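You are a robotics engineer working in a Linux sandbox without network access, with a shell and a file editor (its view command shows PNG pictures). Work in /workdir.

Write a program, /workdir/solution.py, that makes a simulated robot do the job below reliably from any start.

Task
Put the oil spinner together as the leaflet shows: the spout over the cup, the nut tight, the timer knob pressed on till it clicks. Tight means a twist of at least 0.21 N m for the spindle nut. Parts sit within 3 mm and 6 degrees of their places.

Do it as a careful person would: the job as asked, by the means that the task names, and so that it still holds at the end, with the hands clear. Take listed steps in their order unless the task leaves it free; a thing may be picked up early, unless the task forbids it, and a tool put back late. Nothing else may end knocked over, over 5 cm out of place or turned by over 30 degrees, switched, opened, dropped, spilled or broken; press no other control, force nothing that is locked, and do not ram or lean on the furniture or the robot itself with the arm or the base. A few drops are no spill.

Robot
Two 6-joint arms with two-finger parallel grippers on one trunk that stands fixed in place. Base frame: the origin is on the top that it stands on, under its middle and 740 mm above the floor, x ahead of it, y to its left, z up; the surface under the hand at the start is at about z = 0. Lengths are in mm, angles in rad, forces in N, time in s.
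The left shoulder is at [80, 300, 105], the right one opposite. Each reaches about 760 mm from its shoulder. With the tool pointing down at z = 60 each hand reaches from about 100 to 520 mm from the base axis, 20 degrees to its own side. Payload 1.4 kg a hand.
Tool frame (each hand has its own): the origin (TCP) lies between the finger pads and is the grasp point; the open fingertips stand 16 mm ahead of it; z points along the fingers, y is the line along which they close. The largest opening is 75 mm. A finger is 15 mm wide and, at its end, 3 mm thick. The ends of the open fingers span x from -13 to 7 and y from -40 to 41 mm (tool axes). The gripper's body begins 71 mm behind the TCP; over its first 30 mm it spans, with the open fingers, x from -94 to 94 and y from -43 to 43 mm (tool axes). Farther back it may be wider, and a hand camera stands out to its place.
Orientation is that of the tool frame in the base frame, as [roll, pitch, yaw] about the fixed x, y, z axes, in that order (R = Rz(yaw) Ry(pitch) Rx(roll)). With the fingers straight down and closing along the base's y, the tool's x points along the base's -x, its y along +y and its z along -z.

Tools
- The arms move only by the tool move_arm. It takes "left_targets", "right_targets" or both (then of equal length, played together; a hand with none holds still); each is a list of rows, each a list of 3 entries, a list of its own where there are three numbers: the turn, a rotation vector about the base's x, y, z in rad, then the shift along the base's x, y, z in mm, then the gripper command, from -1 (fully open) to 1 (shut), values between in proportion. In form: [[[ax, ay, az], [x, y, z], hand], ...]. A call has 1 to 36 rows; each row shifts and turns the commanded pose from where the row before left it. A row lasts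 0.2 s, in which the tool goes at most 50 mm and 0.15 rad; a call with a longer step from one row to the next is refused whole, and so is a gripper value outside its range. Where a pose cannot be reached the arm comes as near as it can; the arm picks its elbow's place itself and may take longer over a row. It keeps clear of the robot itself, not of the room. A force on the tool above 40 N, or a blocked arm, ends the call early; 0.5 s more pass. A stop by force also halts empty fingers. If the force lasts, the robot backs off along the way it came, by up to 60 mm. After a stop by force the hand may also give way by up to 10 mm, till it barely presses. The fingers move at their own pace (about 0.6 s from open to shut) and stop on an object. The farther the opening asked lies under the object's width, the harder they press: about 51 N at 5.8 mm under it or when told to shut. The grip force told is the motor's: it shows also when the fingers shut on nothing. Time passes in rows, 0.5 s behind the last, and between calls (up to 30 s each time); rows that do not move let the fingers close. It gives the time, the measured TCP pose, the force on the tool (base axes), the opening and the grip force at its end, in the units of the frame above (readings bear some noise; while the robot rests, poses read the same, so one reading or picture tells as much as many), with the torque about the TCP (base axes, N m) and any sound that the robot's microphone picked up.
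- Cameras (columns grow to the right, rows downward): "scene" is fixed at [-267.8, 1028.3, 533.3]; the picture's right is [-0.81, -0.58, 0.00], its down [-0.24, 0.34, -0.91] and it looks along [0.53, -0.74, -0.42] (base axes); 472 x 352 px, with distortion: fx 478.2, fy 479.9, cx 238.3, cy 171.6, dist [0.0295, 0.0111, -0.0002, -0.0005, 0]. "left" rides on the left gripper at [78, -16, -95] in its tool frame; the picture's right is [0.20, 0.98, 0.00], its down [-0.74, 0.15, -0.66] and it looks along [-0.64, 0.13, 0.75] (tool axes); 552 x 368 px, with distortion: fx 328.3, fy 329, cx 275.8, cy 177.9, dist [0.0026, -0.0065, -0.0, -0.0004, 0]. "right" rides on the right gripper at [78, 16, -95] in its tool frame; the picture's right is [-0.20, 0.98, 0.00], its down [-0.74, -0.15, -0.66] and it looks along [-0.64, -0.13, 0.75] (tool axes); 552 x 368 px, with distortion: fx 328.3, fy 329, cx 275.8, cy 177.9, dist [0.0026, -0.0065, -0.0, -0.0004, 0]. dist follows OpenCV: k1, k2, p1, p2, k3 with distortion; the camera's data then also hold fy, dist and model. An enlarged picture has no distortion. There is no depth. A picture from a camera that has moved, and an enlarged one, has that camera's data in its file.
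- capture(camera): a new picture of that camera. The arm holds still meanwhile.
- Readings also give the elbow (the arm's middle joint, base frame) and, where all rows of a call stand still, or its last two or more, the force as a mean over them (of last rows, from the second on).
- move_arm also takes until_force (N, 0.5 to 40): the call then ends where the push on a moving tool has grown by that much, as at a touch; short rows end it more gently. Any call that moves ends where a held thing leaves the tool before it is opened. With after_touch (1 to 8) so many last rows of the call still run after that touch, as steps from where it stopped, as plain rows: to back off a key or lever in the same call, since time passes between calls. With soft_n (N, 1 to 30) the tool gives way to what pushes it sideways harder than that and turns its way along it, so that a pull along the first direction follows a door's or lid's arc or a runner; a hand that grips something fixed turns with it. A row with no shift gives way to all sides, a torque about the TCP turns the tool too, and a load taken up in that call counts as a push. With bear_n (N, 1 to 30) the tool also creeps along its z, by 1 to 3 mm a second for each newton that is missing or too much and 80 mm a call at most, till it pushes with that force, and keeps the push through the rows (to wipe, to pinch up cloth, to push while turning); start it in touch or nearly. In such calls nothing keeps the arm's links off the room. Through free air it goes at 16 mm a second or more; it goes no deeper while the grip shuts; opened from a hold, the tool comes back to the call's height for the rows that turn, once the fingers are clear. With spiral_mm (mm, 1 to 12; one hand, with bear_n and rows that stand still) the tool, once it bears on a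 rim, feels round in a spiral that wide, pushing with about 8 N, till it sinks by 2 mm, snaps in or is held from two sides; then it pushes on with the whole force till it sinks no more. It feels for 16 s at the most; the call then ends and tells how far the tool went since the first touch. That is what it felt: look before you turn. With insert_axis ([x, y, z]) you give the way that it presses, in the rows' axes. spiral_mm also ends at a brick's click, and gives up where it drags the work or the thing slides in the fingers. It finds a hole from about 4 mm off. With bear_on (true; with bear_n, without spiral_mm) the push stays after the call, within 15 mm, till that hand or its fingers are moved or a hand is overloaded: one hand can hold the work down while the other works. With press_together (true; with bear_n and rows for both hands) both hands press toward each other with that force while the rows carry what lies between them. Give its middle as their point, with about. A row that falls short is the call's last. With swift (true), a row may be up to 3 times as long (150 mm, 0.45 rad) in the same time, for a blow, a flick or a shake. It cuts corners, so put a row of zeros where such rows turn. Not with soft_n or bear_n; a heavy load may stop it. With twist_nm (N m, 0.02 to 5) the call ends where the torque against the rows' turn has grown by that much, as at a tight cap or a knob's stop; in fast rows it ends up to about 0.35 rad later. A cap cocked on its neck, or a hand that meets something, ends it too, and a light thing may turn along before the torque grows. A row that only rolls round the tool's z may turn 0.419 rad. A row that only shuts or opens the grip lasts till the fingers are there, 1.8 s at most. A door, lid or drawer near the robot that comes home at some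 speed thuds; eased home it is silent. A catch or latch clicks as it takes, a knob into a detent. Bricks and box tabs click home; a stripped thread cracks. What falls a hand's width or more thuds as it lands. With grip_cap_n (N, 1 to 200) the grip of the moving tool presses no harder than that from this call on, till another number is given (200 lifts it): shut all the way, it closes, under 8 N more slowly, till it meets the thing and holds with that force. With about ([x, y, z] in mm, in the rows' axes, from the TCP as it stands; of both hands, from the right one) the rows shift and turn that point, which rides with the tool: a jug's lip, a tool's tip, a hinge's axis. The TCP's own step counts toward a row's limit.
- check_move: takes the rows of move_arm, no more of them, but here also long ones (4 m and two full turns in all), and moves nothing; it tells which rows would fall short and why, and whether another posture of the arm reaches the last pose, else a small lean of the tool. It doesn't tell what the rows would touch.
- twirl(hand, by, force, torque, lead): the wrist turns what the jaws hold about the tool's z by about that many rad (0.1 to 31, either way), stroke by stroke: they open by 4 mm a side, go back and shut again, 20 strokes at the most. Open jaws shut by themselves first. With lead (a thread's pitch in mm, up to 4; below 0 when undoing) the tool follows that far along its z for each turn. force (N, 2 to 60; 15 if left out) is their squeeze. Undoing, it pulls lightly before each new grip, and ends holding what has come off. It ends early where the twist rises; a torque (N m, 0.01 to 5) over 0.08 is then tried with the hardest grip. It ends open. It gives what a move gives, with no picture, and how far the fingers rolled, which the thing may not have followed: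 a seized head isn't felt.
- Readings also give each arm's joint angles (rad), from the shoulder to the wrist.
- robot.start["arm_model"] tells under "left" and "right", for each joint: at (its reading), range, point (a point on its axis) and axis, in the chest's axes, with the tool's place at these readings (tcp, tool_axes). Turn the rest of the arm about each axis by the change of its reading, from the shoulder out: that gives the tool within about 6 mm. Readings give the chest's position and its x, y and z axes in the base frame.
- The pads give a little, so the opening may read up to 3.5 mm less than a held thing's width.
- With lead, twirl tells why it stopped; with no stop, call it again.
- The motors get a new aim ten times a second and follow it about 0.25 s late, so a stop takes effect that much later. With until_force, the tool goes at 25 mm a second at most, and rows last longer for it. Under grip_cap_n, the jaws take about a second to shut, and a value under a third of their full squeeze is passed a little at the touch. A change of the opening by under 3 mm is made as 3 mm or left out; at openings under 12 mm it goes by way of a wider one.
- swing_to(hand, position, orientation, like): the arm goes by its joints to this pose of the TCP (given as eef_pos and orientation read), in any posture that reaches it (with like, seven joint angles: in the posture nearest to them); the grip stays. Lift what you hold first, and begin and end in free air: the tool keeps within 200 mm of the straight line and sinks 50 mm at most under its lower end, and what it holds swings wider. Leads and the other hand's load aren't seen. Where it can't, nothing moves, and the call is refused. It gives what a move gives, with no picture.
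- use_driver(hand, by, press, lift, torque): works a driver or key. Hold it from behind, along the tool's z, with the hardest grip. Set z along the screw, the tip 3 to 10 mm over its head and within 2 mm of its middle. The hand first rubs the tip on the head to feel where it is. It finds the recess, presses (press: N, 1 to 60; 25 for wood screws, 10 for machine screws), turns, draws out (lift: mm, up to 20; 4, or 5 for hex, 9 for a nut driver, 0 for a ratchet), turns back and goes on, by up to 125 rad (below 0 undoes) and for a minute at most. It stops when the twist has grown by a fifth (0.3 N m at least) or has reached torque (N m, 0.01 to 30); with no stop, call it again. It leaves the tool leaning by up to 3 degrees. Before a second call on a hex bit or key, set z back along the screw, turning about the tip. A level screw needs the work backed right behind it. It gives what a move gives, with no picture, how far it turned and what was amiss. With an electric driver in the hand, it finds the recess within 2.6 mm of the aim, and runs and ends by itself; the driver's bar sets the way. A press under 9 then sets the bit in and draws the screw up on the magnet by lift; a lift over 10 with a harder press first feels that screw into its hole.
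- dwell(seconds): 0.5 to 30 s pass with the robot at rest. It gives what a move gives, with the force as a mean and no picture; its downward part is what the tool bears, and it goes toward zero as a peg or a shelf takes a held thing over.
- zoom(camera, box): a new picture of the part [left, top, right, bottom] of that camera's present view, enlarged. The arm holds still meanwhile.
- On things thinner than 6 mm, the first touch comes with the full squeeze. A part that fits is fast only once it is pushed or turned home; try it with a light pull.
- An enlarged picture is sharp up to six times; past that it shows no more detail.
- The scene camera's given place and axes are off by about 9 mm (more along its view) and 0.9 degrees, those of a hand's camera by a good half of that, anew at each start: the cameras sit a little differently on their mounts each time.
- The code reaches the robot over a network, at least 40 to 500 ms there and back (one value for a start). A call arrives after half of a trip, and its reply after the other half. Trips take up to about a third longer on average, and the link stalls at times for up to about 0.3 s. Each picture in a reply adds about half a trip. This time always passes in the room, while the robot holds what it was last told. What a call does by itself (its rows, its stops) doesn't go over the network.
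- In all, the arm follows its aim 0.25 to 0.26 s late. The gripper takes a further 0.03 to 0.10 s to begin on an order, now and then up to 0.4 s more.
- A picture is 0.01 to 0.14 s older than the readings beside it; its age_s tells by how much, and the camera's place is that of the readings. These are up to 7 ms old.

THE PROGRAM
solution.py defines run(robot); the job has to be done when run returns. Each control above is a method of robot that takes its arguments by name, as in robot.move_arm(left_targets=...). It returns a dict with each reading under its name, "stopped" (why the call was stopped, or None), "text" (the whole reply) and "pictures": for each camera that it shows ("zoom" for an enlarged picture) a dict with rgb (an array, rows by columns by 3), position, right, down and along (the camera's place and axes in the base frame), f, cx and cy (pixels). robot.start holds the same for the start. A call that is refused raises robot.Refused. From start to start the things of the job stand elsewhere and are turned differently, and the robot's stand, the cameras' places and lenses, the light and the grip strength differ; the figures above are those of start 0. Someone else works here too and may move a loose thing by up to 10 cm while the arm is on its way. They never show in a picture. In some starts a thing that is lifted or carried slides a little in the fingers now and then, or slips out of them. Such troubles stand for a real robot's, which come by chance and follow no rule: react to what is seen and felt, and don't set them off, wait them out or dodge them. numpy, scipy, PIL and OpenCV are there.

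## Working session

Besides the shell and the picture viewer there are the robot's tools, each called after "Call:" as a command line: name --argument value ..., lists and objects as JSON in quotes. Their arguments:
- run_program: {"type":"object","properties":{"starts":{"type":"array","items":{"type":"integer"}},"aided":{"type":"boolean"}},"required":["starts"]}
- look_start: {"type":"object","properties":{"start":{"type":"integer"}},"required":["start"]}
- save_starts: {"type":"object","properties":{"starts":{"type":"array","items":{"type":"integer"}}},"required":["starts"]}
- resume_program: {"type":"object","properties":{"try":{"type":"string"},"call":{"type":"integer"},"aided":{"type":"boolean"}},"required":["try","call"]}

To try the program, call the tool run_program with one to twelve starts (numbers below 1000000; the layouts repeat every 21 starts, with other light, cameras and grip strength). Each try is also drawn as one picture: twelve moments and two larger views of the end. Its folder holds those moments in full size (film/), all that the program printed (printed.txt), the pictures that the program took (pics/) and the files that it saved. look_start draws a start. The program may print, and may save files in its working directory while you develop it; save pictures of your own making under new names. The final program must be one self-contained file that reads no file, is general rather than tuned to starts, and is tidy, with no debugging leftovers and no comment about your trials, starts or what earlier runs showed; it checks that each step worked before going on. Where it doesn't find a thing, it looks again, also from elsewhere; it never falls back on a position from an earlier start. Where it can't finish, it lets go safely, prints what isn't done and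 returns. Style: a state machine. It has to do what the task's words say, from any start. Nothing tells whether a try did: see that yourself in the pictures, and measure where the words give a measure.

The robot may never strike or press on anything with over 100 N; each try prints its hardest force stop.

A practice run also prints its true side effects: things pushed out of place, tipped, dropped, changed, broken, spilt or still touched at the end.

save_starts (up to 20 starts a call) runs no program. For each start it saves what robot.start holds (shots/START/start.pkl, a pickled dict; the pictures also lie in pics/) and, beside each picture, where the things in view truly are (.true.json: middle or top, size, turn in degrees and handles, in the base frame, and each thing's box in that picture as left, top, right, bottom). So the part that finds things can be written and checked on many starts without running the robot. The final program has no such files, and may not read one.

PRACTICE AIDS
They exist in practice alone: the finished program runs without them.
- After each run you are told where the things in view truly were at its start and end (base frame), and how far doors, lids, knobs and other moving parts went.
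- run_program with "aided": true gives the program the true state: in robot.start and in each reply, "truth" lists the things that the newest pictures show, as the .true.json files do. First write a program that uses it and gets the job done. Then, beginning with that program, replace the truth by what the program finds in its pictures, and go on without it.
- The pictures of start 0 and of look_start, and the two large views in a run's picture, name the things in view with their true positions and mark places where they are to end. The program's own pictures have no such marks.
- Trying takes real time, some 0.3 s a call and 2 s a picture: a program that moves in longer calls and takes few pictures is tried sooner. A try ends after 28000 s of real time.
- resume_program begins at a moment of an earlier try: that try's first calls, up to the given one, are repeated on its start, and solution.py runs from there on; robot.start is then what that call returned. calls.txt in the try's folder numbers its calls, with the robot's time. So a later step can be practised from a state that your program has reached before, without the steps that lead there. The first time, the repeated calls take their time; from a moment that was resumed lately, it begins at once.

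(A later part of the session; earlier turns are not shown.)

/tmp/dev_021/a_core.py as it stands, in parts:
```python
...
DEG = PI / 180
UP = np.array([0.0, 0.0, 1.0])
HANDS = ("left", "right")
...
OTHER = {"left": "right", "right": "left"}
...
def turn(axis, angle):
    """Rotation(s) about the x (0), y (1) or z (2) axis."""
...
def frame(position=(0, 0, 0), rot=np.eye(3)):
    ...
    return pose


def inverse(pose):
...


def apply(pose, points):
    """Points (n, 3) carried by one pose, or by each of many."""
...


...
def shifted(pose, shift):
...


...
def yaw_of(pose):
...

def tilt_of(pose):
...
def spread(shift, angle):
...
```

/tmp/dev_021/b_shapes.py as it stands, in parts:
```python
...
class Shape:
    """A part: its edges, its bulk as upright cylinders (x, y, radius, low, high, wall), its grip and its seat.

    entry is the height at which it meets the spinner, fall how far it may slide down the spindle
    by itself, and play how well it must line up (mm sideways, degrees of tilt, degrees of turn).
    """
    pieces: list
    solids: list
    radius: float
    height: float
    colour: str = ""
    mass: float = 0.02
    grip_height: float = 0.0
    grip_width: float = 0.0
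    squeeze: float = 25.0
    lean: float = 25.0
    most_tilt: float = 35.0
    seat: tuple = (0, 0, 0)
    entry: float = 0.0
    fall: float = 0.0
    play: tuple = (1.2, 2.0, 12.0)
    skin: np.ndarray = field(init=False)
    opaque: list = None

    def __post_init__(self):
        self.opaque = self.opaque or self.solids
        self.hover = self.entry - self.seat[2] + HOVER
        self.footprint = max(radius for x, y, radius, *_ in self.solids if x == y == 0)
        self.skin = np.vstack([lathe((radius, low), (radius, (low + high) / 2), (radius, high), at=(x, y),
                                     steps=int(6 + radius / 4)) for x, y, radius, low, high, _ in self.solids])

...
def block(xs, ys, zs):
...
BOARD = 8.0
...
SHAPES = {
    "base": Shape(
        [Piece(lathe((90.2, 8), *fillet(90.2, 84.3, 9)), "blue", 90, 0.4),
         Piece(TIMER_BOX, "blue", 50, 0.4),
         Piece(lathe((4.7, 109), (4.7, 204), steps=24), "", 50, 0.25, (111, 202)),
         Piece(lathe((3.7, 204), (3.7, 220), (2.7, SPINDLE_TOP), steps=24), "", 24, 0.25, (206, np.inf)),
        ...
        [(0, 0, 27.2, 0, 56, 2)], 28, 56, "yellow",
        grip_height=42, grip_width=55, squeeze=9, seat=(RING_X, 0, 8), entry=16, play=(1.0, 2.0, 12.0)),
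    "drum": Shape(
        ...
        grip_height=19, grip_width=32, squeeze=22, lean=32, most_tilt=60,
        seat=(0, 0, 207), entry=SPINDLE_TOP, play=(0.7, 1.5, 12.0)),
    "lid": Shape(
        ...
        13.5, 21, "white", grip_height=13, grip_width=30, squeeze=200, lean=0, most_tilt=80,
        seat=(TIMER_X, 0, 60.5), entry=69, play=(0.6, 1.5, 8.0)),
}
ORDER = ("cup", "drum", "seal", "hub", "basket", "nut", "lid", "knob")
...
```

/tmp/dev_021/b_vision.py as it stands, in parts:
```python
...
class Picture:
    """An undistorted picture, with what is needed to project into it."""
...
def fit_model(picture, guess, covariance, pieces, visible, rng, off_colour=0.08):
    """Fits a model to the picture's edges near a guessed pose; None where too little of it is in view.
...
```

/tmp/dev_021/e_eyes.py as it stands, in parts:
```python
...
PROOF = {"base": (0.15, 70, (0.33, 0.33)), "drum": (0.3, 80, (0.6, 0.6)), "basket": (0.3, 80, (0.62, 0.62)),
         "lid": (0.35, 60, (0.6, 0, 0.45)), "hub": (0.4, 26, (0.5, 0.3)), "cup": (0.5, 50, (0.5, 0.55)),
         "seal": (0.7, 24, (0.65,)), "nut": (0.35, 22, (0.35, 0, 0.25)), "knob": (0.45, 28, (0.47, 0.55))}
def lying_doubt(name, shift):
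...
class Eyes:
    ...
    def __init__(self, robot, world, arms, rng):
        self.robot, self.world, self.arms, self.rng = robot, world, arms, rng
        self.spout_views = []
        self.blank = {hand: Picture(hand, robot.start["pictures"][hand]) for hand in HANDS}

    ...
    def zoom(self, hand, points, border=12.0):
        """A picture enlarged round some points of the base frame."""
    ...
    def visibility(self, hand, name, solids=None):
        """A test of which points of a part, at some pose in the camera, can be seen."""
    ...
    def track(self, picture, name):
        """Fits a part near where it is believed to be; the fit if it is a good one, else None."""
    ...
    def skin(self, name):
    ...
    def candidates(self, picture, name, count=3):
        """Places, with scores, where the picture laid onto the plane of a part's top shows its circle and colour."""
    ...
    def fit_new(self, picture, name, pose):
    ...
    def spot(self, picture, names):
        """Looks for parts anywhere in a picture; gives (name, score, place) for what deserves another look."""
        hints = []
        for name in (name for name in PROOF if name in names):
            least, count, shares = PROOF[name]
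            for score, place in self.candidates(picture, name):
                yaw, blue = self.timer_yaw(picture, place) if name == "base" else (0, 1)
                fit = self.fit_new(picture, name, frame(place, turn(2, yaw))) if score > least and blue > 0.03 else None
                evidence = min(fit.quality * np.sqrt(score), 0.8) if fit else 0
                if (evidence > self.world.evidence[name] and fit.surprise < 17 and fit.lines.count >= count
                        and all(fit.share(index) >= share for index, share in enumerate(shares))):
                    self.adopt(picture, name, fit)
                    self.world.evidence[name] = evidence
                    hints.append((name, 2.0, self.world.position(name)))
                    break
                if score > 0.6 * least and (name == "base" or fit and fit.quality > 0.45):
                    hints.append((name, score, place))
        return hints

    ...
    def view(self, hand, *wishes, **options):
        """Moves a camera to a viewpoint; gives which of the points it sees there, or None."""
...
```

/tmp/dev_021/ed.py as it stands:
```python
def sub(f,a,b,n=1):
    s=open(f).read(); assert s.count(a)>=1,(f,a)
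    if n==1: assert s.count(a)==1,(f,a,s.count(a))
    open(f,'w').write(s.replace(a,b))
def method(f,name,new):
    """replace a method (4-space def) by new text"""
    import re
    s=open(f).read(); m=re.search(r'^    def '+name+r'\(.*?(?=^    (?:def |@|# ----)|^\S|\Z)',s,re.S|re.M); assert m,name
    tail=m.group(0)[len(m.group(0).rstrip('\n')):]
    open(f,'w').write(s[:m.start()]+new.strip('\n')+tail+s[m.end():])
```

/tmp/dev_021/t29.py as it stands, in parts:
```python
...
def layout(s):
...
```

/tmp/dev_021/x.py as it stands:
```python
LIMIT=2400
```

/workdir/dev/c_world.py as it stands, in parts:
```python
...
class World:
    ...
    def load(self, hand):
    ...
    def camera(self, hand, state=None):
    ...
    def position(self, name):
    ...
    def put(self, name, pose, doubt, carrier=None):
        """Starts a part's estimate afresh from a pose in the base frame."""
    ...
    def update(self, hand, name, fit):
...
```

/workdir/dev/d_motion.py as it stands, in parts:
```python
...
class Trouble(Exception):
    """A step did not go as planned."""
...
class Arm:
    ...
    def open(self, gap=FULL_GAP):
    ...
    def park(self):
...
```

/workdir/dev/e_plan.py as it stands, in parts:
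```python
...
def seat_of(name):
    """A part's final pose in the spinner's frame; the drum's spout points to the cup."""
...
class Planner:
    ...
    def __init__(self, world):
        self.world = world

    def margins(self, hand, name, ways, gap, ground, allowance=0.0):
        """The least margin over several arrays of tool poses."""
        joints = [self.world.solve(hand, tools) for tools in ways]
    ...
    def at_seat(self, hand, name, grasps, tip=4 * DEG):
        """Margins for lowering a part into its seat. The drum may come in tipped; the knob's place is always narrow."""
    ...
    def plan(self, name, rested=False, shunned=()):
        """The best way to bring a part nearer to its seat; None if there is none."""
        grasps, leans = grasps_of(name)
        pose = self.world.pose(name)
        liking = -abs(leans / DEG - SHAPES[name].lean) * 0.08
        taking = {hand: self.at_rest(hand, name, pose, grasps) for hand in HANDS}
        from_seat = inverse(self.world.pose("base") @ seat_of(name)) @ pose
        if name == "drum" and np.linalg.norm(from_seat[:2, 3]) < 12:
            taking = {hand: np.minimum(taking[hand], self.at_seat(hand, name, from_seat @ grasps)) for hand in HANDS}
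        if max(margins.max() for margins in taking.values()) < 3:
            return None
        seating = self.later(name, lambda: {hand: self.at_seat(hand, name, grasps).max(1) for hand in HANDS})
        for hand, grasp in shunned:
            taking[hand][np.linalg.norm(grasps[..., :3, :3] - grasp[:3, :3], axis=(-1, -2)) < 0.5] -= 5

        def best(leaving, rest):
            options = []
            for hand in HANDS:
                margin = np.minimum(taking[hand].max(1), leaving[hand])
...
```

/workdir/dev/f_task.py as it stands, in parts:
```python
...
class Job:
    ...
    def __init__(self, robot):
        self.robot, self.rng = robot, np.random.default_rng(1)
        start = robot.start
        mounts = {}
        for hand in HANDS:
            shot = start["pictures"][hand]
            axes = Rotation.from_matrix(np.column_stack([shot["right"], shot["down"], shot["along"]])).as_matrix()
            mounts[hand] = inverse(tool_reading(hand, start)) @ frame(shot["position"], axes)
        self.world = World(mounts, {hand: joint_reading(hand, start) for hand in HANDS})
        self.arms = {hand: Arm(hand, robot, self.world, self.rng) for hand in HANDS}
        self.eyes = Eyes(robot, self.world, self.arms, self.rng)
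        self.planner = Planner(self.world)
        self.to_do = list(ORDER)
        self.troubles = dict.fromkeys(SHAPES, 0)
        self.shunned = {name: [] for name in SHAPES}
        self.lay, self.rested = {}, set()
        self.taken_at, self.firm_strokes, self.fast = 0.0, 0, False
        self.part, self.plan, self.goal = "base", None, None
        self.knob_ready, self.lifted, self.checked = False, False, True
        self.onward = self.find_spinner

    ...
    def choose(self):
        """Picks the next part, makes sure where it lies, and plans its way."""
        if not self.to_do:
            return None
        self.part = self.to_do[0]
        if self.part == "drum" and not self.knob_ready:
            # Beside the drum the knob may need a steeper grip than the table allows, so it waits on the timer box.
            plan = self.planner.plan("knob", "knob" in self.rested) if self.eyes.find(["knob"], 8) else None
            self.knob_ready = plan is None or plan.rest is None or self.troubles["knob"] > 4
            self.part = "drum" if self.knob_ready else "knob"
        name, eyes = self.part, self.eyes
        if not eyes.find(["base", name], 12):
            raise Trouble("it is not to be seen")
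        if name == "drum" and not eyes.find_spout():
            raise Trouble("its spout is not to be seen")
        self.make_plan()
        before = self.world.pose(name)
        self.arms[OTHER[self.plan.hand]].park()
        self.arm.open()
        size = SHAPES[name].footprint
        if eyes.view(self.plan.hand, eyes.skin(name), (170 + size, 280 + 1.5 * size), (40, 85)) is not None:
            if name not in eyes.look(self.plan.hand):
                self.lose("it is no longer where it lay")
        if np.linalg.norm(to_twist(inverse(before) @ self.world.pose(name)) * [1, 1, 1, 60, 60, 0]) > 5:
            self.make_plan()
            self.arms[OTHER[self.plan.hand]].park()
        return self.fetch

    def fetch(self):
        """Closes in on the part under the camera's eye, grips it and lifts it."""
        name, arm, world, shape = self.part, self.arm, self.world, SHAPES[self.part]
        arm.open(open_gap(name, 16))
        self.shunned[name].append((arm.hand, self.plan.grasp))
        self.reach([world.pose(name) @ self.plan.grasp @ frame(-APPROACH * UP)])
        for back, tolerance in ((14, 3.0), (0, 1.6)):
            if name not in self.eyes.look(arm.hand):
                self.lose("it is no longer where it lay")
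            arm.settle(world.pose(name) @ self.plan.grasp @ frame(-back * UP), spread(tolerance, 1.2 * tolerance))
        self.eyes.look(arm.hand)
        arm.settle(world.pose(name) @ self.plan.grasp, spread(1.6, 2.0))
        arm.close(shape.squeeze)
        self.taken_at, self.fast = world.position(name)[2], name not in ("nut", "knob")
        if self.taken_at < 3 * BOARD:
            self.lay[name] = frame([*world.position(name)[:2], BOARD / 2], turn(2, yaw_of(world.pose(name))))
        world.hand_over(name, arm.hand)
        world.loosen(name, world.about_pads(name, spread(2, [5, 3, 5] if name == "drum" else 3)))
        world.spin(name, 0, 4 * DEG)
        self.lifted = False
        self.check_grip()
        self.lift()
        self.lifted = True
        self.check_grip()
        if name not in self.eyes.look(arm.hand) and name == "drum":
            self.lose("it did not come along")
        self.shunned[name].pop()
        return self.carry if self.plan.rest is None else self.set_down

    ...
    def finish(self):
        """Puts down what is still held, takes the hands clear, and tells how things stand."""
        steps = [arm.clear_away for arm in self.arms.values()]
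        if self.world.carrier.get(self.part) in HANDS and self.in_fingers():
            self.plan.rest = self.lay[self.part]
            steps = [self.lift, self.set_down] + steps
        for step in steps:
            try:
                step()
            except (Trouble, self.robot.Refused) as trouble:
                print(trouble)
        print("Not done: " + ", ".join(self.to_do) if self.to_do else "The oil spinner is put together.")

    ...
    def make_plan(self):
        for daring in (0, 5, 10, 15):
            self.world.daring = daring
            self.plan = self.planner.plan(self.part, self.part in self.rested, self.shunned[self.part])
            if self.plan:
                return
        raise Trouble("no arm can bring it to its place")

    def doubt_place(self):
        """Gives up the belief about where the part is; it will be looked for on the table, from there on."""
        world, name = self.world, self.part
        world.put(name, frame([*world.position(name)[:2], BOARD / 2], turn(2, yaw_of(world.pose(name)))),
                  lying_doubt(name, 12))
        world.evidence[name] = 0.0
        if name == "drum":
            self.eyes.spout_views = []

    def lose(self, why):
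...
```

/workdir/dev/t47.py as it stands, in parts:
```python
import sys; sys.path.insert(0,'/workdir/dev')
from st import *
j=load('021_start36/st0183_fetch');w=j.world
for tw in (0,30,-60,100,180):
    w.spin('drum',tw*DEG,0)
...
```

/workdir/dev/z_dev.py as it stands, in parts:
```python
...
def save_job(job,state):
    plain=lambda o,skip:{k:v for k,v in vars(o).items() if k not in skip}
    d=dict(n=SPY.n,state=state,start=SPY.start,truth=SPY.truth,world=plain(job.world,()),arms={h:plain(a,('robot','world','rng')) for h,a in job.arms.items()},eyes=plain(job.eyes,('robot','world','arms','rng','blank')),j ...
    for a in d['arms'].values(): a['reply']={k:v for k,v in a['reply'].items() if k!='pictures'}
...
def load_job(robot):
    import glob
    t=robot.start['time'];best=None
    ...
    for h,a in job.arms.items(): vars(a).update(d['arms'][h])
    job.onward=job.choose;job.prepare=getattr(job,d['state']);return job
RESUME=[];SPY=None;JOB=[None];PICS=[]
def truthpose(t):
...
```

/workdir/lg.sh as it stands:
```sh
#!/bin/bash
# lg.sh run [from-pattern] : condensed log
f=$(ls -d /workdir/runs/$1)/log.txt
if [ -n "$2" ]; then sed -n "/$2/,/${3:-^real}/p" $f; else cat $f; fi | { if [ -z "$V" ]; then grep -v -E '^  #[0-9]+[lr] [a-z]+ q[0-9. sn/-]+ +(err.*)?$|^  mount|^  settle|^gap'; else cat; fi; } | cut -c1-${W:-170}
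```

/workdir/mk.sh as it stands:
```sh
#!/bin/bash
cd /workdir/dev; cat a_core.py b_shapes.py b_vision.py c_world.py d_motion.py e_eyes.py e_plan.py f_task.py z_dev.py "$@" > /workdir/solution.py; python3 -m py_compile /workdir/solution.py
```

```bash
cd /workdir; cat > dev/p4.py <<'E'
import sys; sys.path.insert(0,'/workdir/dev')
from ed import *
sub('e_plan.py','''        self.world = world

    def margins''','''        self.world = world
        self.lay = {}

    def margins''')
sub('e_plan.py','''self.at_seat(hand, name, from_seat @ grasps)) for hand in HANDS}
''','''self.at_seat(hand, name, from_seat @ grasps)) for hand in HANDS}
            pose = self.lay[name]
''')
sub('f_task.py','self.lay[name]','self.planner.lay[name]',0)
sub('f_task.py','self.lay[self.part]','self.planner.lay[self.part]',0)
sub('f_task.py','self.lay, self.rested = {}, set()','self.rested = set()')
sub('t47.py',"w=j.world\n","w=j.world;j.planner.lay=j.lay\n")
sub('z_dev.py',"plan=job.plan and vars(job.plan))","plan=job.plan and vars(job.plan),lay=job.planner.lay)")
sub('z_dev.py',"    job.onward=job.choose;","    job.planner.lay=d.get('lay') or job.lay;job.onward=job.choose;")
sub('st.py',"    return job\n","    job.planner.lay=d.get('lay') or job.lay\n    return job\n")
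E
cd dev; python3 p4.py; cd ..; ./mk.sh x.py; python3 dev/lint.py; sed -i 's/;j.planner.lay=j.lay//' dev/t47.py; OMP_NUM_THREADS=1 timeout 100 python3 dev/t47.py; cat dev/b_vision.py; W=400 ./sm.sh 020 | grep -A1 start19 | cut -c1-1500
```

```text
unused ['os']
100.71356818906844 ('left', np.float64(20.018553924739795), np.float64(50.0), array([444.9, 408.3,   4. ])) 8.230087995529175
130.71349444177832 ('left', np.float64(13.388639739559961), np.float64(50.0), array([444.9, 408.3,   4. ])) 8.959845304489136
40.71464778409642 ('left', np.float64(21.518553924739795), np.float64(50.0), None) 0.9735195636749268
-159.28532784937198 ('left', np.float64(20.01855392473983), np.float64(45.0), array([444.9, 408.3,   4. ])) 4.662724256515503
-79.28643181093157 ('left', np.float64(11.109125138360131), np.float64(55.0), None) 0.9541692733764648
[444.9 408.3   4. ]


# ---------------------------------------------------------------- pictures

def ramp(value, low, high):
    return np.clip((value - low) / (high - low), 0, 1)


def colour_match(rgb, colour):
    """How well colours (..., 3; 0 to 1) fit a named colour, from 0 to 1."""
    r, g, b = np.moveaxis(rgb, -1, 0)
    top = rgb.max(-1) + 0.02
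    saturation = (top - 0.02 - rgb.min(-1)) / top
    if colour == "blue":
        return ramp((b - r) / top, 0.22, 0.42) * ramp((b - g) / top, -0.25, -0.1)
    if colour == "red":
        return ramp((r - g) / top, 0.3, 0.48) * ramp((g - b) / top, 0.3, 0.2)
    if colour == "yellow":
        return ramp((g - b) / top, 0.42, 0.6) * ramp(r / top, 0.6, 0.8)
    if colour == "brass":
        return ramp(saturation, 0.4, 0.75) * ramp((g - b) / top, 0.2, 0.35)
    if colour == "white":
        return ramp(abs(r - b) / top, 0.42, 0.24) * ramp(saturation, 0.6, 0.4) * ramp(r, 0.2, 0.75)
    if colour == "black":
        return ramp(top, 0.48, 0.2) * ramp(saturation * top, 0.16, 0.08)
    return ramp(saturation * top, 0.3, 0.12)


class Picture:
    """An undistorted picture, with what is needed to project into it."""

    def __init__(self, hand, shot):
        self.hand = hand
        self.focal = np.array([shot["f"], shot.get("fy", shot["f"])])
        self.centre = np.array([shot["cx"], shot["cy"]])
        rgb = np.ascontiguousarray(shot["rgb"])
        if np.any(shot.get("dist", 0)):
            matrix = np.array([[self.focal[0], 0, shot["cx"]], [0, self.focal[1], shot["cy"]], [0, 0, 1]])
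            maps = cv2.initUndistortRectifyMap(matrix, np.asarray(shot["dist"], float), None, matrix,
                                               rgb.shape[1::-1], cv2.CV_32FC1)
            rgb = cv2.remap(rgb, *maps, cv2.INTER_LINEAR, borderMode=cv2.BORDER_REPLICATE)
        self.rgb = rgb.astype(np.float32) / 255
        self.size = np.array(rgb.shape[1::-1])

    def project(self, points):
        return points[..., :2] / np.maximum(points[..., 2:], 1.0) * self.focal + self.centre

    def contains(self, pixels, border=3):
        return ((pixels >= border) & (pixels <= self.size - 1 - border)).all(-1)

    def sample(self, pixels, image=None):
        pixels = pixels.astype(np.float32)
        return cv2.remap(self.rgb if image is None else image, pixels[..., 0], pixels[..., 1], cv2.INTER_LINEAR,
                         borderMode=cv2.BORDER_REPLICATE)


def outline(picture, pose, piece):
    """Points on a convex piece's outline as a camera sees it, with their outward normals."""
    seen = apply(pose, piece.points)
    points, seen = piece.points[seen[:, 2] > 12], seen[seen[:, 2] > 12]
    if len(points) < 3:
        return np.zeros((0, 3)), np.zeros((0, 2))
    pixels = picture.project(seen)
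    first = cv2.convexHull(pixels.astype(np.float32), returnPoints=False).ravel()
    second = np.roll(first, -1)
    edges = pixels[second] - pixels[first]
    lengths = np.linalg.norm(edges, axis=1) + 1e-9
    ends = np.cumsum(lengths)
    count = int(np.clip(ends[-1] / 4, 8, max(piece.samples, piece.samples * ends[-1] / 1200)))
    along = (np.arange(min(count, 600)) + 0.5) * ends[-1] / min(count, 600)
    edge = np.searchsorted(ends, along)
    share = 1 - (ends[edge] - along) / lengths[edge]
    near, far = seen[first[edge], 2], seen[second[edge], 2]
    share = share * near / (share * near + (1 - share) * far)
    result = points[first[edge]] + share[:, None] * (points[second[edge]] - points[first[edge]])
    normals = edges[edge][:, ::-1] * [1, -1] / lengths[edge, None]
    keep = (result[:, 2] >= piece.heights[0]) & (result[:, 2] <= piece.heights[1])
    return result[keep], normals[keep]


def behind_solids(eye, points, solids):
    """Which points an upright cylinder hides from the eye (all in the cylinders' frame)."""
    ray = points - eye
    hidden = np.zeros(ray.shape[:-1], bool)
    ray = ray * (1 - 1.5 / np.linalg.norm(ray, axis=-1, keepdims=True))
    flat = (ray[..., :2] ** 2).sum(-1) + 1e-9
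    rise = np.where(abs(ray[..., 2]) < 1e-6, 1e-6, ray[..., 2])
    for x, y, radius, low, high, wall in solids:
        start = eye[..., :2] - [x, y]
        closest = -(ray[..., :2] * start).sum(-1) / flat
        square = closest ** 2 - ((start ** 2).sum(-1) - (radius - 1.2) ** 2) / flat
        half = np.sqrt(np.maximum(square, 0))
        levels = (low + 0.8 - eye[..., 2]) / rise, (high - 0.8 - eye[..., 2]) / rise
        enter, leave = np.maximum(np.minimum(*levels), 0), np.minimum(np.maximum(*levels), 1)
        if wall:
            hit = ((enter < closest - half) & (closest - half < leave)
                   | (enter < closest + half) & (closest + half < leave))
        else:
            hit = np.maximum(enter, closest - half) < np.minimum(leave, closest + half)
        hidden |= hit & (square > 0)
    return hidden


def behind_hull(eye, points, planes, margin):
    """Which points a convex body, grown by a margin, hides from the eye."""
    start = eye @ planes[:, :3].T + planes[:, 3] - margin
    slope = (points - eye) @ planes[:, :3].T
    crossing = -start / np.where(abs(slope) < 1e-9, 1e-9, slope)
    enter = np.where(slope < 0, crossing, 0).max(-1)
    leave = np.where(slope >= 0, crossing, 1).min(-1)
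    return enter < np.minimum(leave, 1)


def behind_spheres(eye, points, centres, radii):
    """Which points the spheres hide from the eye; those right beside the eye do not count."""
    ray, away = (points - eye)[..., None, :], centres - eye[..., None, :]
    share = np.clip((ray * away).sum(-1) / (ray * ray).sum(-1), 0, 1)
    near = np.linalg.norm(away - share[..., None] * ray, axis=-1) < radii
    return (near & (np.linalg.norm(away, axis=-1) > radii + 60)).any(-1)


def behind_gripper(eye, points, gap, margin):
    """Which points the gripper hides from the eye (all in the tool's frame)."""
    hidden = behind_hull(eye, points, HOUSING_PLANES, margin)
    for side in (1, -1):
        mirror, offset = np.array([1, side, 1]), np.array([0, gap / 2, 0])
        hidden |= behind_hull(eye * mirror - offset, points * mirror - offset, FINGER_PLANES, margin)
    return hidden


class Lines:
    """Short search lines across a model's outlines, and how much each place on them looks like the edge."""

    def __init__(self, picture, pose, pieces, visible, covariance, longest, off_colour):
        parts = [outline(picture, pose, piece) for piece in pieces]
        which = np.concatenate([np.full(len(part[0]), i) for i, part in enumerate(parts)])
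        points, normals = (np.concatenate([part[k] for part in parts]) for k in (0, 1))
        seen = apply(pose, points)
        pixels = picture.project(seen)
        keep = picture.contains(pixels) & visible(points, pose)
        self.points, self.which, self.normals, self.pixels, seen = (
            a[keep] for a in (points, which, normals, pixels, seen))
        self.count = len(self.points)
        if self.count < 8:
            return
        self.scale = picture.focal[0] / seen[:, 2]
        across = np.column_stack([self.normals * picture.focal / seen[:, 2:], np.zeros(self.count)])
        across[:, 2] = -(across[:, :2] * seen[:, :2]).sum(1) / seen[:, 2]
        across = across @ pose[:3, :3]
        self.jacobian = np.hstack([across, np.cross(self.points, across)])
        self.noise = np.hypot(0.6, self.scale * np.array([piece.slack for piece in pieces])[self.which])
        doubt = np.sqrt(np.einsum("ni,ij,nj->n", self.jacobian, covariance, self.jacobian))
        self.reach = int(np.clip(3.2 * doubt.max() + 6, 8, longest))
        self.offsets = np.arange(-self.reach, self.reach + 1.0)
        self.strength = self._edges(picture, pieces, off_colour)

    def _edges(self, picture, pieces, off_colour):
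        grid = self.pixels[:, None] + self.offsets[:, None] * self.normals[:, None]
        tangent = self.normals[:, None, ::-1] * [1, -1]
        steps = np.arange(-3, 4.0)
        stack = np.stack([picture.sample(grid + step * tangent) for step in steps])
        colours = stack.mean(0)
        self.slope = np.linalg.norm(gaussian_filter1d(np.sqrt(colours + 0.01), 1.0, axis=1, order=1), axis=2)
        lengthwise = np.linalg.norm(np.sqrt(stack[4:].mean(0) + 0.01) - np.sqrt(stack[:3].mean(0) + 0.01), axis=2) / 4
        slope = np.maximum(self.slope - 0.7 * maximum_filter1d(lengthwise, 3, axis=1), 0)
        strength = slope ** 2 / (slope ** 2 + 0.009 ** 2) * (0.7 + 0.3 * ramp(slope, 0.01, 0.05))
        for index, piece in enumerate(pieces):
            rows = self.which == index
            if piece.colour and rows.any():
                match = np.pad(gaussian_filter1d(colour_match(colours[rows], piece.colour), 0.8, axis=1),
                               ((0, 0), (3, 3)), "edge")
                inner, outer = match[:, :-6], match[:, 6:]
                strength[rows] *= off_colour + (1 - off_colour) * ramp(inner, 0.1, 0.5) * ramp(inner - outer, -0.25, 0.3)
        peaks = (self.slope >= maximum_filter1d(self.slope, 3, axis=1)) & picture.contains(grid, 2)
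        peaks[:, [0, -1]] = False
        return strength * peaks

    def support(self):
        """Each line's support for the edge lying at each offset."""
        gaps = self.offsets[:, None] - self.offsets
        width = np.median(self.noise) * 1.5
        near = min(int(3 * width) + 1, self.reach)
        padded = np.pad(self.strength, ((0, 0), (near, near)))
        return np.max([padded[:, near + k:near + k + len(gaps)] * np.exp(-0.5 * (k / width) ** 2)
                       for k in range(-near, near + 1)], axis=0)

    def consensus(self, mean, covariance, rng, tries=500):
        """The twist that most lines agree with, from random chains of edge choices."""
        twists, covariances = np.tile(mean, (tries, 1)), np.tile(covariance, (tries, 1, 1))
        weights = self.strength.max(1) + 0.02
        for line in rng.choice(self.count, (14, tries), p=weights / weights.sum()):
            row = self.jacobian[line]
            gain = np.einsum("tij,tj->ti", covariances, row)
            variance = (gain * row).sum(1) + 2 * self.noise[line] ** 2
            misses = self.offsets - (row * twists).sum(1)[:, None]
            odds = np.cumsum(self.strength[line] ** 2 * np.exp(-0.5 * misses ** 2 / variance[:, None]), axis=1)
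            draw = rng.random(tries) * (odds[:, -1] + 0.04)
            pick = np.minimum((odds < draw[:, None]).sum(1), len(self.offsets) - 1)
            step = gain * ((draw < odds[:, -1]) / variance)[:, None]
            twists += step * misses[np.arange(tries), pick][:, None]
            covariances -= step[:, :, None] * gain[:, None]
        support, precision = self.support(), np.linalg.inv(covariance)

        def worth(candidates):
            index = np.clip(np.rint(candidates @ self.jacobian.T).astype(int) + self.reach, 0, 2 * self.reach)
            away = candidates - mean
            return (support[np.arange(self.count), index].sum(1) * min(1.0, 80 / self.count)
                    - 0.35 * np.einsum("ti,ij,tj->t", away, precision, away))

        best = twists[np.argsort(-worth(twists))[:8]]
        best = np.array([self.refine(twist, mean, precision, (3, 2, 1.5))[0] for twist in best])
        return best[np.argmax(worth(best))]

    def refine(self, twist, mean, precision, widths):
        """Weighted least squares on the nearest edges: the twist, its equations and each line's weight."""
        rows = np.arange(self.count)
        dilution = max(1.0, self.count / 24)
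        for width in widths:
            misses = (self.offsets - (self.jacobian @ twist)[:, None]) / (width * self.noise[:, None])
            odds = self.strength * np.exp(-0.5 * misses ** 2)
            pick = np.clip(odds.argmax(1), 1, len(self.offsets) - 2)
            weight = odds[rows, pick]
            before, at, after = (self.slope[rows, pick + k] for k in (-1, 0, 1))
            found = self.offsets[pick] + np.clip((after - before) / (2 * (2 * at - before - after) + 1e-9), -0.5, 0.5)
            weighted = self.jacobian.T * weight / self.noise ** 2 / dilution
            information, vector = weighted @ self.jacobian, weighted @ found
            twist = np.linalg.solve(information + precision, vector + precision @ mean)
        return twist, information, vector, weight


@dataclass
class Fit:
    """A model's pose in a camera, and the equations that the edges give for a twist of that pose."""
    pose: np.ndarray
    information: np.ndarray
    vector: np.ndarray
    quality: float
    surprise: float
    lines: Lines
    weight: np.ndarray

    def share(self, index):
        rows = self.lines.which == index
        return self.weight[rows].sum() / max(rows.sum(), 6)


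def fit_model(picture, guess, covariance, pieces, visible, rng, off_colour=0.08):
    """Fits a model to the picture's edges near a guessed pose; None where too little of it is in view.

    off_colour is how much an edge counts where the colour inside it is not the piece's own.
    """
    pose, precision = guess, np.linalg.inv(covariance)
    for longest in (110, 30, 10, 8):
        mean = to_twist(inverse(pose) @ guess)
        lines = Lines(picture, pose, pieces, visible, covariance, longest, off_colour)
        if lines.count < 8:
            return None
        if longest == 110:
            twist = lines.consensus(mean, covariance, rng)
        elif longest == 30:
            local = np.linalg.inv(precision + lines.jacobian.T @ lines.jacobian / lines.count / 4)
            twist = lines.consensus(local @ precision @ mean, local, rng, 200)
        else:
            twist, information, vector, weight = lines.refine(np.zeros(6), mean, precision, (2.5, 2, 2))
        pose = pose @ from_twist(twist)
    away = twist - mean
    return Fit(pose, information, vector - information @ twist, weight.mean(), away @ precision @ away, lines, weight)
--- 020_start19
survey base #16 t38 | cup #47 t120 left/40 m19 | drum #85 t185 left/45 m22 | seal #130 t269 left/25 m11 | hub #164 t332 left/25 m12 | basket #203 t394 left/35 m9 | basket: the left arm stopped: out of reach | nut #246 t470 left/30 m14 | screw nut #277 t513 | lid #423 t868 right/60 m21 | knob #485 t999 left/-35 m8 rest [311.3  46.4  59.9] | set_down knob #495 t1010 | knob:  the held thing left the 
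```

```bash
cd /workdir; V=1 W=130 ./lg.sh 020_start19 "== set_down knob #495" | grep -v -E "settle|doubt|^gap| (cup|seal|hub|basket|nut|lid|drum|base|spout) q" | head -50; ls runs/020_start19/st* | tail -14; cd runs/020_start19; python3 ../../mont.py /tmp/m.png 4 0.6 $(ls o50[0-9]*.jpg o51[0-9]*.jpg | head -12)
```

```text
== set_down knob #495 t1010
  #496 move_arm STOP stopped in row 7 (left hand): the held thing left the tool; the commanded pose is now the measured one ['stop
knob: the left arm stopped: stopped in row 7 (left hand): the held thing left the tool; the commanded pose is now the measured one
== recover knob #496 t1014
== choose knob #498 t1016
anchor [-0.1  0.1 -0.1 -0.   0.  -0. ]
  #501l knob q0.80 s6 n40 7/9  err [ 3.9  0.2 -2.9] tilt 5.0/0
  #501l NEW knob q0.77 s1 n40 7/8 [313.9 467.3   6.6] err [ 3.1  0.5 -2. ] tilt 4.4/0
  #503l knob q0.79 s1 n46 6/10  err [ 2.7  0.6 -1.5] tilt 3.5/0
  #506l knob q0.85 s4 n65 10/7  err [ 2.4  0.5 -1.3] tilt 2.0/0
== fetch knob #506 t1047 left lean -35 m8 rest [311.3  46.5  60. ]
  #510l knob q0.84 s2 n65 9/8  err [ 2.3  0.5 -0.7] tilt 1.5/0
  #512l knob q0.88 s5 n71 9/8  err [ 1.7  0.6 -0.2] tilt 1.2/0
  #514l knob q0.88 s1 n74 9/8  err [1.6 0.6 0. ] tilt 1.1/0
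  #518l knob q0.78 s0 n56 8/8  err [2.4 0.7 1. ] tilt 2.5/1
== set_down knob #518 t1065
  #522l knob q0.77 s0 n55 7/8  err [0.8 1.6 4. ] tilt 0.4/4
  #524l knob q0.80 s1 n58 8/8  err [0.8 0.  0.5] tilt 0.6/4
  #526l knob q0.80 s0 n56 7/9  err [ 0.7 -0.2 -0.2] tilt 0.9/4
  #527r knob q0.92 s6 n41 10/7  err [ 1.1  0.1 -0.1] tilt 3.9/4
  #529l knob q0.70 s1 n68 6/8  err [ 1.9  1.3 -1.5] tilt 0.3/0
  #530r knob q0.94 s2 n41 10/8  err [ 1.6  1.3 -0.2] tilt 0.4/0
align [ 1.4 -2.5 -2.1 -0.1  0.4 -0.2] 0.1 ['base', 'knob']
  #532l knob q0.72 s0 n68 7/8  err [ 2.1  1.3 -0.9] tilt 0.9/1
  #533r knob q0.91 s1 n42 10/6  err [ 2.1  1.3 -0.8] tilt 1.0/1
align [ 0.2 -0.9 -0.7  0.6  0.8 -0.1] 0.1 ['base', 'knob']
descend -2.5 [ 0.6 -0.7  1.7  0.7  0.6 -0.1] F[-0.5 -0.5  0.8] T[ 0.  2. -1.]
== choose knob #537 t1098
  #542r knob q0.91 s3 n61 9/9  err [ 2.2 -0.6 -0.4] tilt 1.4/0
== fetch knob #542 t1112 right lean -35 m7 rest None
  #545r knob q0.80 s7 n70 9/7  err [ 1.2  0.8 -1.7] tilt 0.4/0
  #548r knob q0.83 s3 n68 10/7  err [ 1.1  0.7 -1.3] tilt 0.4/0
  #551r knob q0.87 s3 n76 10/7  err [ 1.   0.7 -1.1] tilt 0.6/0
  #554r knob q0.75 s0 n69 8/7  err [ 1.5  1.  -1.2] tilt 0.8/0
== carry knob #554 t1127
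  #555 move_arm STOP stopped in row 16 (right hand): the held thing left the tool; the commanded pose is now the measured one ['st
knob: the right arm stopped: stopped in row 16 (right hand): the held thing left the tool; the commanded pose is now the measured 
== recover knob #555 t1132
== choose knob #557 t1134
anchor [ 0.  -0.   0.1 -0.1  0.1 -0.2]
  #561r knob q0.14 s3 n38 1/2 REJ 
  #563r knob q0.11 s2 n34 1/2 REJ 
  #563r NEW knob q0.59 s4 n29 6/6 [334.3  11.9   0.4] err [ 0.8  3.4 -4.5] tilt 16.1/90
  #565r knob q0.56 s12 n41 6/6  err [ -3.5   9.5 -18.6] tilt 8.9/90
knob: no arm can bring it to its place
== recover knob #565 t1150
== choose knob #567 t1155
knob: no arm can bring it to its place
== recover knob #567 t1155
== choose knob #568 t1158
runs/020_start19/st0518_set_down.pkl
runs/020_start19/st0537_choose.pkl
runs/020_start19/st0542_fetch.pkl
runs/020_start19/st0554_carry.pkl
runs/020_start19/st0555_recover.pkl
runs/020_start19/st0557_choose.pkl
runs/020_start19/st0565_recover.pkl
runs/020_start19/st0567_choose.pkl
runs/020_start19/st0567_recover.pkl
runs/020_start19/st0568_choose.pkl
runs/020_start19/st0568_recover.pkl
runs/020_start19/st0569_choose.pkl
runs/020_start19/st0569_finish.pkl
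runs/020_start19/st0569_recover.pkl
```

View /tmp/m.png

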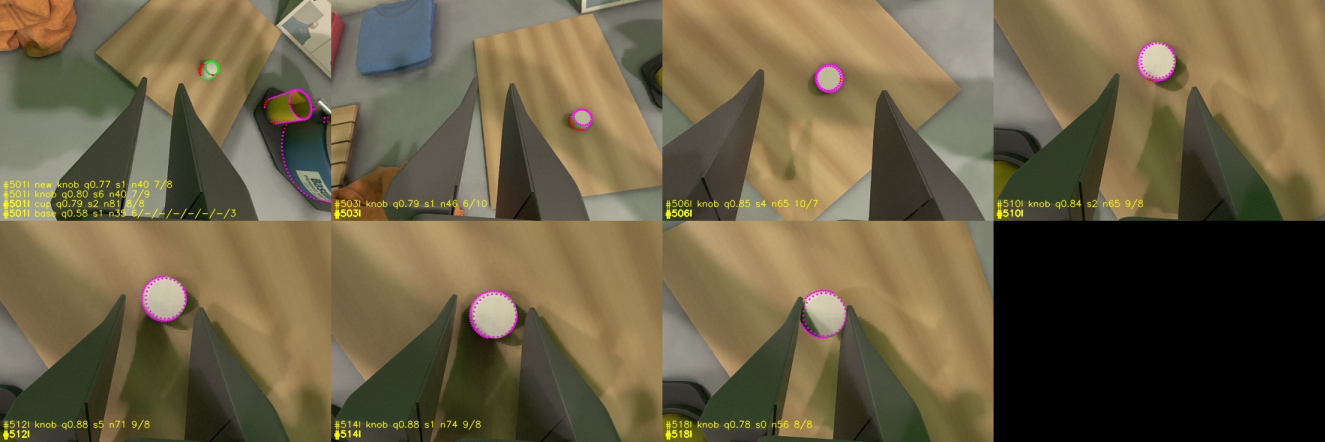

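```bash
cd /workdir/runs/020_start19; python3 ../../mont.py /tmp/m.png 3 0.85 $(ls o56[0-9]*.jpg | head -3); cd /workdir; python3 - <<'E'
import pickle,glob
d=pickle.load(open('runs/020_start19/st0565_recover.pkl','rb'));print(d['truth']['knob'],d['truth']['base'])
E
```

```text
{'name': 'timer knob', 'centre': [332.0, 11.0, 15.0], 'size': [30.0, 30.0, 21.0], 'yaw': 97.0, 'tilt': 90, 'foot_top_z': [-3.0, 33.0]} {'name': 'spinner motor base', 'centre': [338.0, 182.0, 111.0], 'size': [313.0, 184.0, 222.0], 'yaw': -96.0, 'tilt': 0, 'foot_top_z': [0.0, 222.0]}
```

View /tmp/m.png

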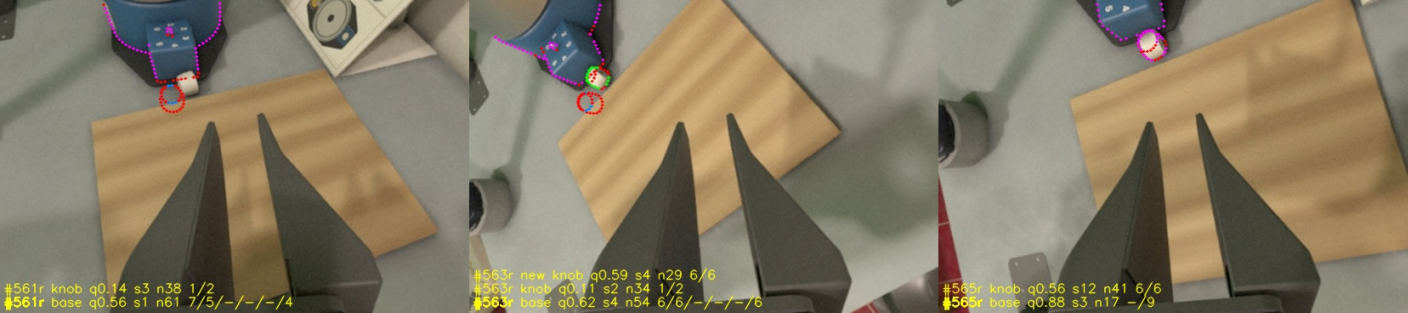

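```bash
cd /workdir; cat > dev/p5.py <<'E'
import sys; sys.path.insert(0,'/workdir/dev')
from ed import *
sub('e_eyes.py','self.spout_views = []\n        self.blank','self.spout_views, self.dropped = [], set()\n        self.blank')
method('e_eyes.py','adopt','''
    def fit_lying(self, picture, name, pose):
        """Fits a part near an upright pose; one that was dropped may also lie on its side there."""
        shape, fit = SHAPES[name], self.fit_new(picture, name, pose)
        least = max(fit.quality + 0.1 if fit else 0, 0.6)
        if name not in self.dropped or least > 0.84:
            return fit
        middle = inverse(self.world.camera(picture.hand)) @ frame([*pose[:2, 3], BOARD / 2 + shape.footprint])
        for yaw, tilt, _ in block(np.arange(0, 360, 30), shape.fallen, [0]) * DEG:
            guess = middle @ frame(rot=turn(2, yaw) @ turn(1, tilt)) @ frame(-shape.height / 2 * UP)
            fallen = fit_model(picture, guess, np.diag(spread([3, 6, 6], [11, 3, 11]) ** 2), shape.pieces,
                               self.visibility(picture.hand, name), self.rng)
            if fallen and fallen.quality > least and fallen.surprise < 12 and fallen.lines.count >= PROOF[name][1]:
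                fit, least = fallen, fallen.quality
        return fit

    def adopt(self, picture, name, fit):
        pose = self.world.camera(picture.hand) @ fit.pose
        if tilt_of(pose) > 40 * DEG:
            self.world.put(name, pose, spread([4, 20, 20], [15, 4, 15]))
        else:
            upright = frame([*pose[:2, 3], 0 if name == "base" else 4], turn(2, yaw_of(pose)))
            self.world.put(name, upright, lying_doubt(name, 40))
        if name == "drum":
            self.spout_views = []
        self.world.update(picture.hand, name, fit)

    def examine(self, name):
        """Takes a close look at how a dropped part has come to rest."""
        points = self.skin(name)
        hand = HANDS[int(points[:, 1].mean() < 0)]
        self.arms[OTHER[hand]].park()
        if self.view(hand, points, (190, 330), (35, 65)) is not None:
            picture = self.zoom(hand, points, 20)
            fit = self.fit_lying(picture, name, frame([*points.mean(0)[:2], BOARD / 2]))
            if fit and fit.quality > 0.6:
                self.adopt(picture, name, fit)
''')
sub('e_eyes.py','''                fit = self.fit_new(picture, name, frame(place, turn(2, yaw))) if score > least and blue > 0.03 else None
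''','''                likely = score > least * (0.4 if name in self.dropped else 1) and blue > 0.03
                fit = self.fit_lying(picture, name, frame(place, turn(2, yaw))) if likely else None
''')
sub('e_eyes.py','''                if (evidence > self.world.evidence[name] and fit.surprise < 17 and fit.lines.count >= count
                        and all(''','''                if (evidence > self.world.evidence[name] and fit.surprise < 17 and fit.lines.count >= count
                        and (score > least or fit.quality > 0.6)
                        and all(''')
sub('b_shapes.py','''    by itself, and play how well it must line up (mm sideways, degrees of tilt, degrees of turn).
''','''    by itself, play how well it must line up (mm sideways, degrees of tilt, degrees of turn), and
    fallen the tilts at which it can come to rest once it has tipped over.
''')
sub('b_shapes.py','    skin: np.ndarray = field(init=False)\n','    fallen: tuple = ()\n    skin: np.ndarray = field(init=False)\n')
sub('b_shapes.py','entry=16, play=(1.0, 2.0, 12.0))','entry=16, play=(1.0, 2.0, 12.0), fallen=(90,))')
sub('b_shapes.py','play=(0.7, 1.5, 12.0))','play=(0.7, 1.5, 12.0), fallen=(52, 90))')
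sub('b_shapes.py','play=(0.6, 1.5, 8.0))','play=(0.6, 1.5, 8.0), fallen=(90,))')
sub('f_task.py','''        world, name = self.world, self.part
        world.put(name, frame([*world''','''        world, name = self.world, self.part
        if world.carrier[name] and SHAPES[name].fallen:
            self.eyes.dropped.add(name)
        world.put(name, frame([*world''')
sub('f_task.py','''        self.make_plan()
        before = self.world.pose(name)
''','''        if name in eyes.dropped:
            eyes.examine(name)
        self.make_plan()
        before = self.world.pose(name)
''')
sub('f_task.py','''        self.lifted = True
''','''        self.lifted = True
        self.eyes.dropped.discard(name)
''')
sub('f_task.py','''        raise Trouble("no arm can bring it to its place")''','''        self.lose("no arm can bring it to its place")''')
sub('f_task.py','''        self.taken_at, self.fast = world.position(name)[2], name not in ("nut", "knob")
        if self.taken_at < 3 * BOARD:''','''        self.taken_at, self.fast = world.position(name)[2], name not in ("nut", "knob")
        if self.taken_at < 3 * BOARD or name not in self.planner.lay:''')
E
cd dev; python3 p5.py; cd ..; ./mk.sh x.py; python3 dev/lint.py; grep -n "^HANDS\|def tilt_of\|def yaw_of" -A2 dev/a_core.py; cat > dev/t48.py <<'E'
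import sys; sys.path.insert(0,'/workdir/dev')
from st import *
run='020_start19'
L=pickle.load(open(f'/workdir/runs/{run}/log.pkl','rb'));P={p[0]:p for p in L['pics']}
for st,calls in (('st0557_choose',(561,563,565)),('st0498_choose',(501,503,506,510))):
  for c in calls:
    j=load(run+'/'+st);w=j.world;e=j.eyes;e.dropped={'knob'}
    _,hand,joints,gap=P[c];w.joints.update(joints);w.gap.update(gap)
    d,f=picture(run,c);pic=Picture(hand,d);S.SPY=type('s',(),dict(n=c,truth={}))()
    w.evidence['knob']=0;t=time.time()
    import io,contextlib,os;os.chdir('/tmp')
    e.track(pic,'base')
    print(c,[(round(s,2),p.round()) for s,p in e.candidates(pic,'knob')])
    h=e.spot(pic,['knob']);print('  ',h[:1],'tilt',tilt_of(w.pose('knob'))/DEG,'axis',w.pose('knob')[:3,2].round(2),apply(w.pose('knob'),[10.5*UP]),time.time()-t)
    if c==565:
        w.evidence['knob']=2
        p=j.planner.plan('knob');print(p and (p.hand,p.margin,np.arctan2(-p.grasp[2,0],-p.grasp[2,2])/DEG,None if p.rest is None else p.rest[:3,3]))
E
OMP_NUM_THREADS=1 timeout 200 python3 dev/t48.py
```

```text
unused ['os']
20:HANDS = ("left", "right")
21-SIDE = {"left": 1, "right": -1}
22-OTHER = {"left": "right", "right": "left"}
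--
77:def yaw_of(pose):
78-    return np.arctan2(pose[1, 0], pose[0, 0])
79-
--
81:def tilt_of(pose):
82-    return np.arccos(np.clip(pose[..., 2, 2], -1, 1))
83-Traceback (most recent call last):
  File "/workdir/dev/t48.py", line 12, in <module>
    e.track(pic,'base')
    ~~~~~~~^^^^^^^^^^^^
  File "/workdir/solution.py", line 2530, in g
    r=f(self,*a,**k);after(self,r,*a,**k);return r
                     ~~~~~^^^^^^^^^^^^^^^
  File "/workdir/solution.py", line 2535, in _tr
    if r and s.world.carrier[name] is None and name not in('base',JOB[0].part): return overlay(pic,LAST[0],(255,0,255),'')
                                                                  ^^^^^^^^^^^
AttributeError: 'NoneType' object has no attribute 'part'
```

```bash
cd /workdir; sed -i "s/    w.evidence\['knob'\]=0;t=time.time()/    w.evidence['knob']=0;t=time.time();S.JOB[0]=j/" dev/t48.py; OMP_NUM_THREADS=1 timeout 200 python3 dev/t48.py | sed 's/np.float[0-9]*//g; s/array//g'
```

```text
  #561r base q0.57 s1 n60 7/5/-/-/-/4  
561 [((1.01), ([333.,   7.,   5.])), ((0.45), ([554., 112.,   5.])), ((0.41), ([596.,  -0.,   5.]))]
   [('knob', (1.0060004), ([333. ,   7.2,   5. ]))] tilt 0.0 axis [-0.  0.  1.] [[301.  -24.6  14.5]] 2.072775363922119
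  #563r base q0.61 s4 n54 6/6/-/-/-/6  
563 [((0.9), ([338.,   6.,   5.])), ((0.31), ([ 466., -399.,    5.])), ((0.25), ([  54., -234.,    5.]))]
  #563r NEW knob q0.59 s4 n31 6/6 [333.9  13.4  -0.8] 
   [('knob', 2.0, ([333.9,  13.4,  -0.8]))] tilt 14.473644287341829 axis [-0.1  0.2  1. ] [[332.3  15.5   9.4]] 1.2065684795379639
  #565r base q0.87 s2 n18 -/9  
565 [((1.02), ([336.,   5.,   5.])), ((0.25), ([388.,  -6.,   5.])), ((0.22), ([98., 47.,  5.]))]
  #565r NEW knob q0.86 s1 n29 8/8 [345.4  10.3  15.5] 
   [('knob', 2.0, ([345.4,  10.3,  15.5]))] tilt 90.74455150802808 axis [-1.  -0.1 -0. ] [[335.    9.4  15.4]] 1.3569953441619873
None
  #501l base q0.57 s2 n36 6/-/-/-/-/-/-/3  
501 [((1.13), ([314., 467.,   5.])), ((0.28), ([531., 386.,   5.])), ((0.28), ([548., 305.,   5.]))]
  #501l NEW knob q0.76 s1 n39 7/8 [314.5 467.9   7.2] 
   [('knob', 2.0, ([314.5, 467.9,   7.2]))] tilt 4.431370061915436 axis [-0.1  0.   1. ] [[313.7 468.   17.7]] 0.969836950302124
503 [((1.11), ([314., 469.,   5.])), ((0.45), ([538., 388.,   5.])), ((0.25), ([168., 463.,   5.]))]
  #503l NEW knob q0.74 s0 n46 6/9 [313.3 469.8   7.2] 
   [('knob', 2.0, ([313.3, 469.8,   7.2]))] tilt 2.8641279238130495 axis [-0.1  0.   1. ] [[312.8 470.   17.7]] 1.2861013412475586
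506 [((1.18), ([314., 466.,   5.])), ((0.33), ([196., 556.,   5.])), ((0.3), ([195., 589.,   5.]))]
  #506l NEW knob q0.84 s2 n60 10/7 [313.5 467.6  10.5] 
   [('knob', 2.0, ([313.5, 467.6,  10.5]))] tilt 1.1365051214815696 axis [-0. -0.  1.] [[313.3 467.5  21. ]] 0.9070732593536377
510 [((1.35), ([314., 468.,   5.])), ((0.24), ([296., 363.,   5.])), ((0.11), ([420., 363.,   5.]))]
  #510l NEW knob q0.82 s1 n63 8/8 [314.4 467.9  10. ] 
   [('knob', 2.0, ([314.4, 467.9,  10. ]))] tilt 1.2076082824040746 axis [-0. -0.  1.] [[314.4 467.7  20.5]] 0.8436553478240967
```

```bash
cd /workdir; cat > dev/p6.py <<'E'
import sys; sys.path.insert(0,'/workdir/dev')
from ed import *
sub('e_eyes.py','''            least, count, shares = PROOF[name]
''','''            least, count, shares = PROOF[name]
            count *= 0.7 if name in self.dropped else 1
''')
sub('e_eyes.py','fallen.lines.count >= PROOF[name][1]','fallen.lines.count >= 0.7 * PROOF[name][1]')
E
cd dev; python3 p6.py; cd ..; ./mk.sh x.py; cat > dev/t49.py <<'E'
import sys; sys.path.insert(0,'/workdir/dev')
from t29 import *
name=sys.argv[1]
for s in [0,19]:
  for tilt in SHAPES[name].fallen:
    for yaw in (0,90,180,270):
        j=layout(s);w=j.world;sh=SHAPES[name]
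        for n in ORDER[:ORDER.index(name)]: w.put(n,w.pose('base')@seat_of(n),np.zeros(6),'base')
        if name not in w.poses: w.put(name,frame([200,-350,8]),np.zeros(6))
        p=w.position(name);pose=frame([*p[:2],0],turn(2,yaw*DEG)@turn(1,tilt*DEG))@frame(-sh.height/2*UP)
        pose=shifted(pose,(8-apply(pose,sh.skin)[:,2].min())*UP);w.put(name,pose,np.zeros(6))
        t=time.time();p=j.planner.plan(name);print(s,name,tilt,yaw,p and (p.hand,round(p.margin),round(np.arctan2(-p.grasp[2,0],-p.grasp[2,2])/DEG),None if p.rest is None else p.rest[:3,3]),round(time.time()-t),flush=True)
E
export OMP_NUM_THREADS=1; (timeout 100 python3 dev/t49.py cup; timeout 100 python3 dev/t49.py knob) > /tmp/a.txt & timeout 150 python3 dev/t49.py nut; wait; cat /tmp/a.txt
```

```text
0 nut 52 0 ('left', 14, 30, None) 1
0 nut 52 90 ('right', 13, 60, None) 1
0 nut 52 180 ('right', 10, 75, None) 1
0 nut 52 270 ('left', 13, 50, None) 0
0 nut 90 0 ('left', 13, 60, None) 0
0 nut 90 90 ('right', 12, 75, None) 0
0 nut 90 180 None 0
0 nut 90 270 None 0
19 nut 52 0 ('right', 13, 55, None) 0
19 nut 52 90 ('right', 13, 55, None) 1
19 nut 52 180 ('left', 11, 75, None) 0
19 nut 52 270 ('right', 13, 55, None) 1
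19 nut 90 0 ('right', 14, 65, None) 0
19 nut 90 90 ('right', 13, 55, None) 0
19 nut 90 180 None 0
19 nut 90 270 ('right', 13, 55, None) 0
0 cup 90 0 None 0
0 cup 90 90 None 25
0 cup 90 180 ('left', 21, 55, None) 1
0 cup 90 270 ('left', 8, -30, None) 1
19 cup 90 0 ('left', 6, 60, None) 26
19 cup 90 90 None 27
19 cup 90 180 ('left', 15, 50, None) 1
19 cup 90 270 ('left', 8, -30, None) 0
0 knob 90 0 ('left', 5, 55, array([311.5, 169.5, 265.5])) 34
0 knob 90 90 ('left', 5, 65, array([311.5, 169.5, 265.5])) 34
0 knob 90 180 ('left', 10, -55, None) 1
0 knob 90 270 None 0
19 knob 90 0 ('left', 11, 70, None) 1
19 knob 90 90 ('left', 12, 70, None) 1
19 knob 90 180 ('left', 13, -45, None) 1
19 knob 90 270 ('left', 12, 70, None) 1
```

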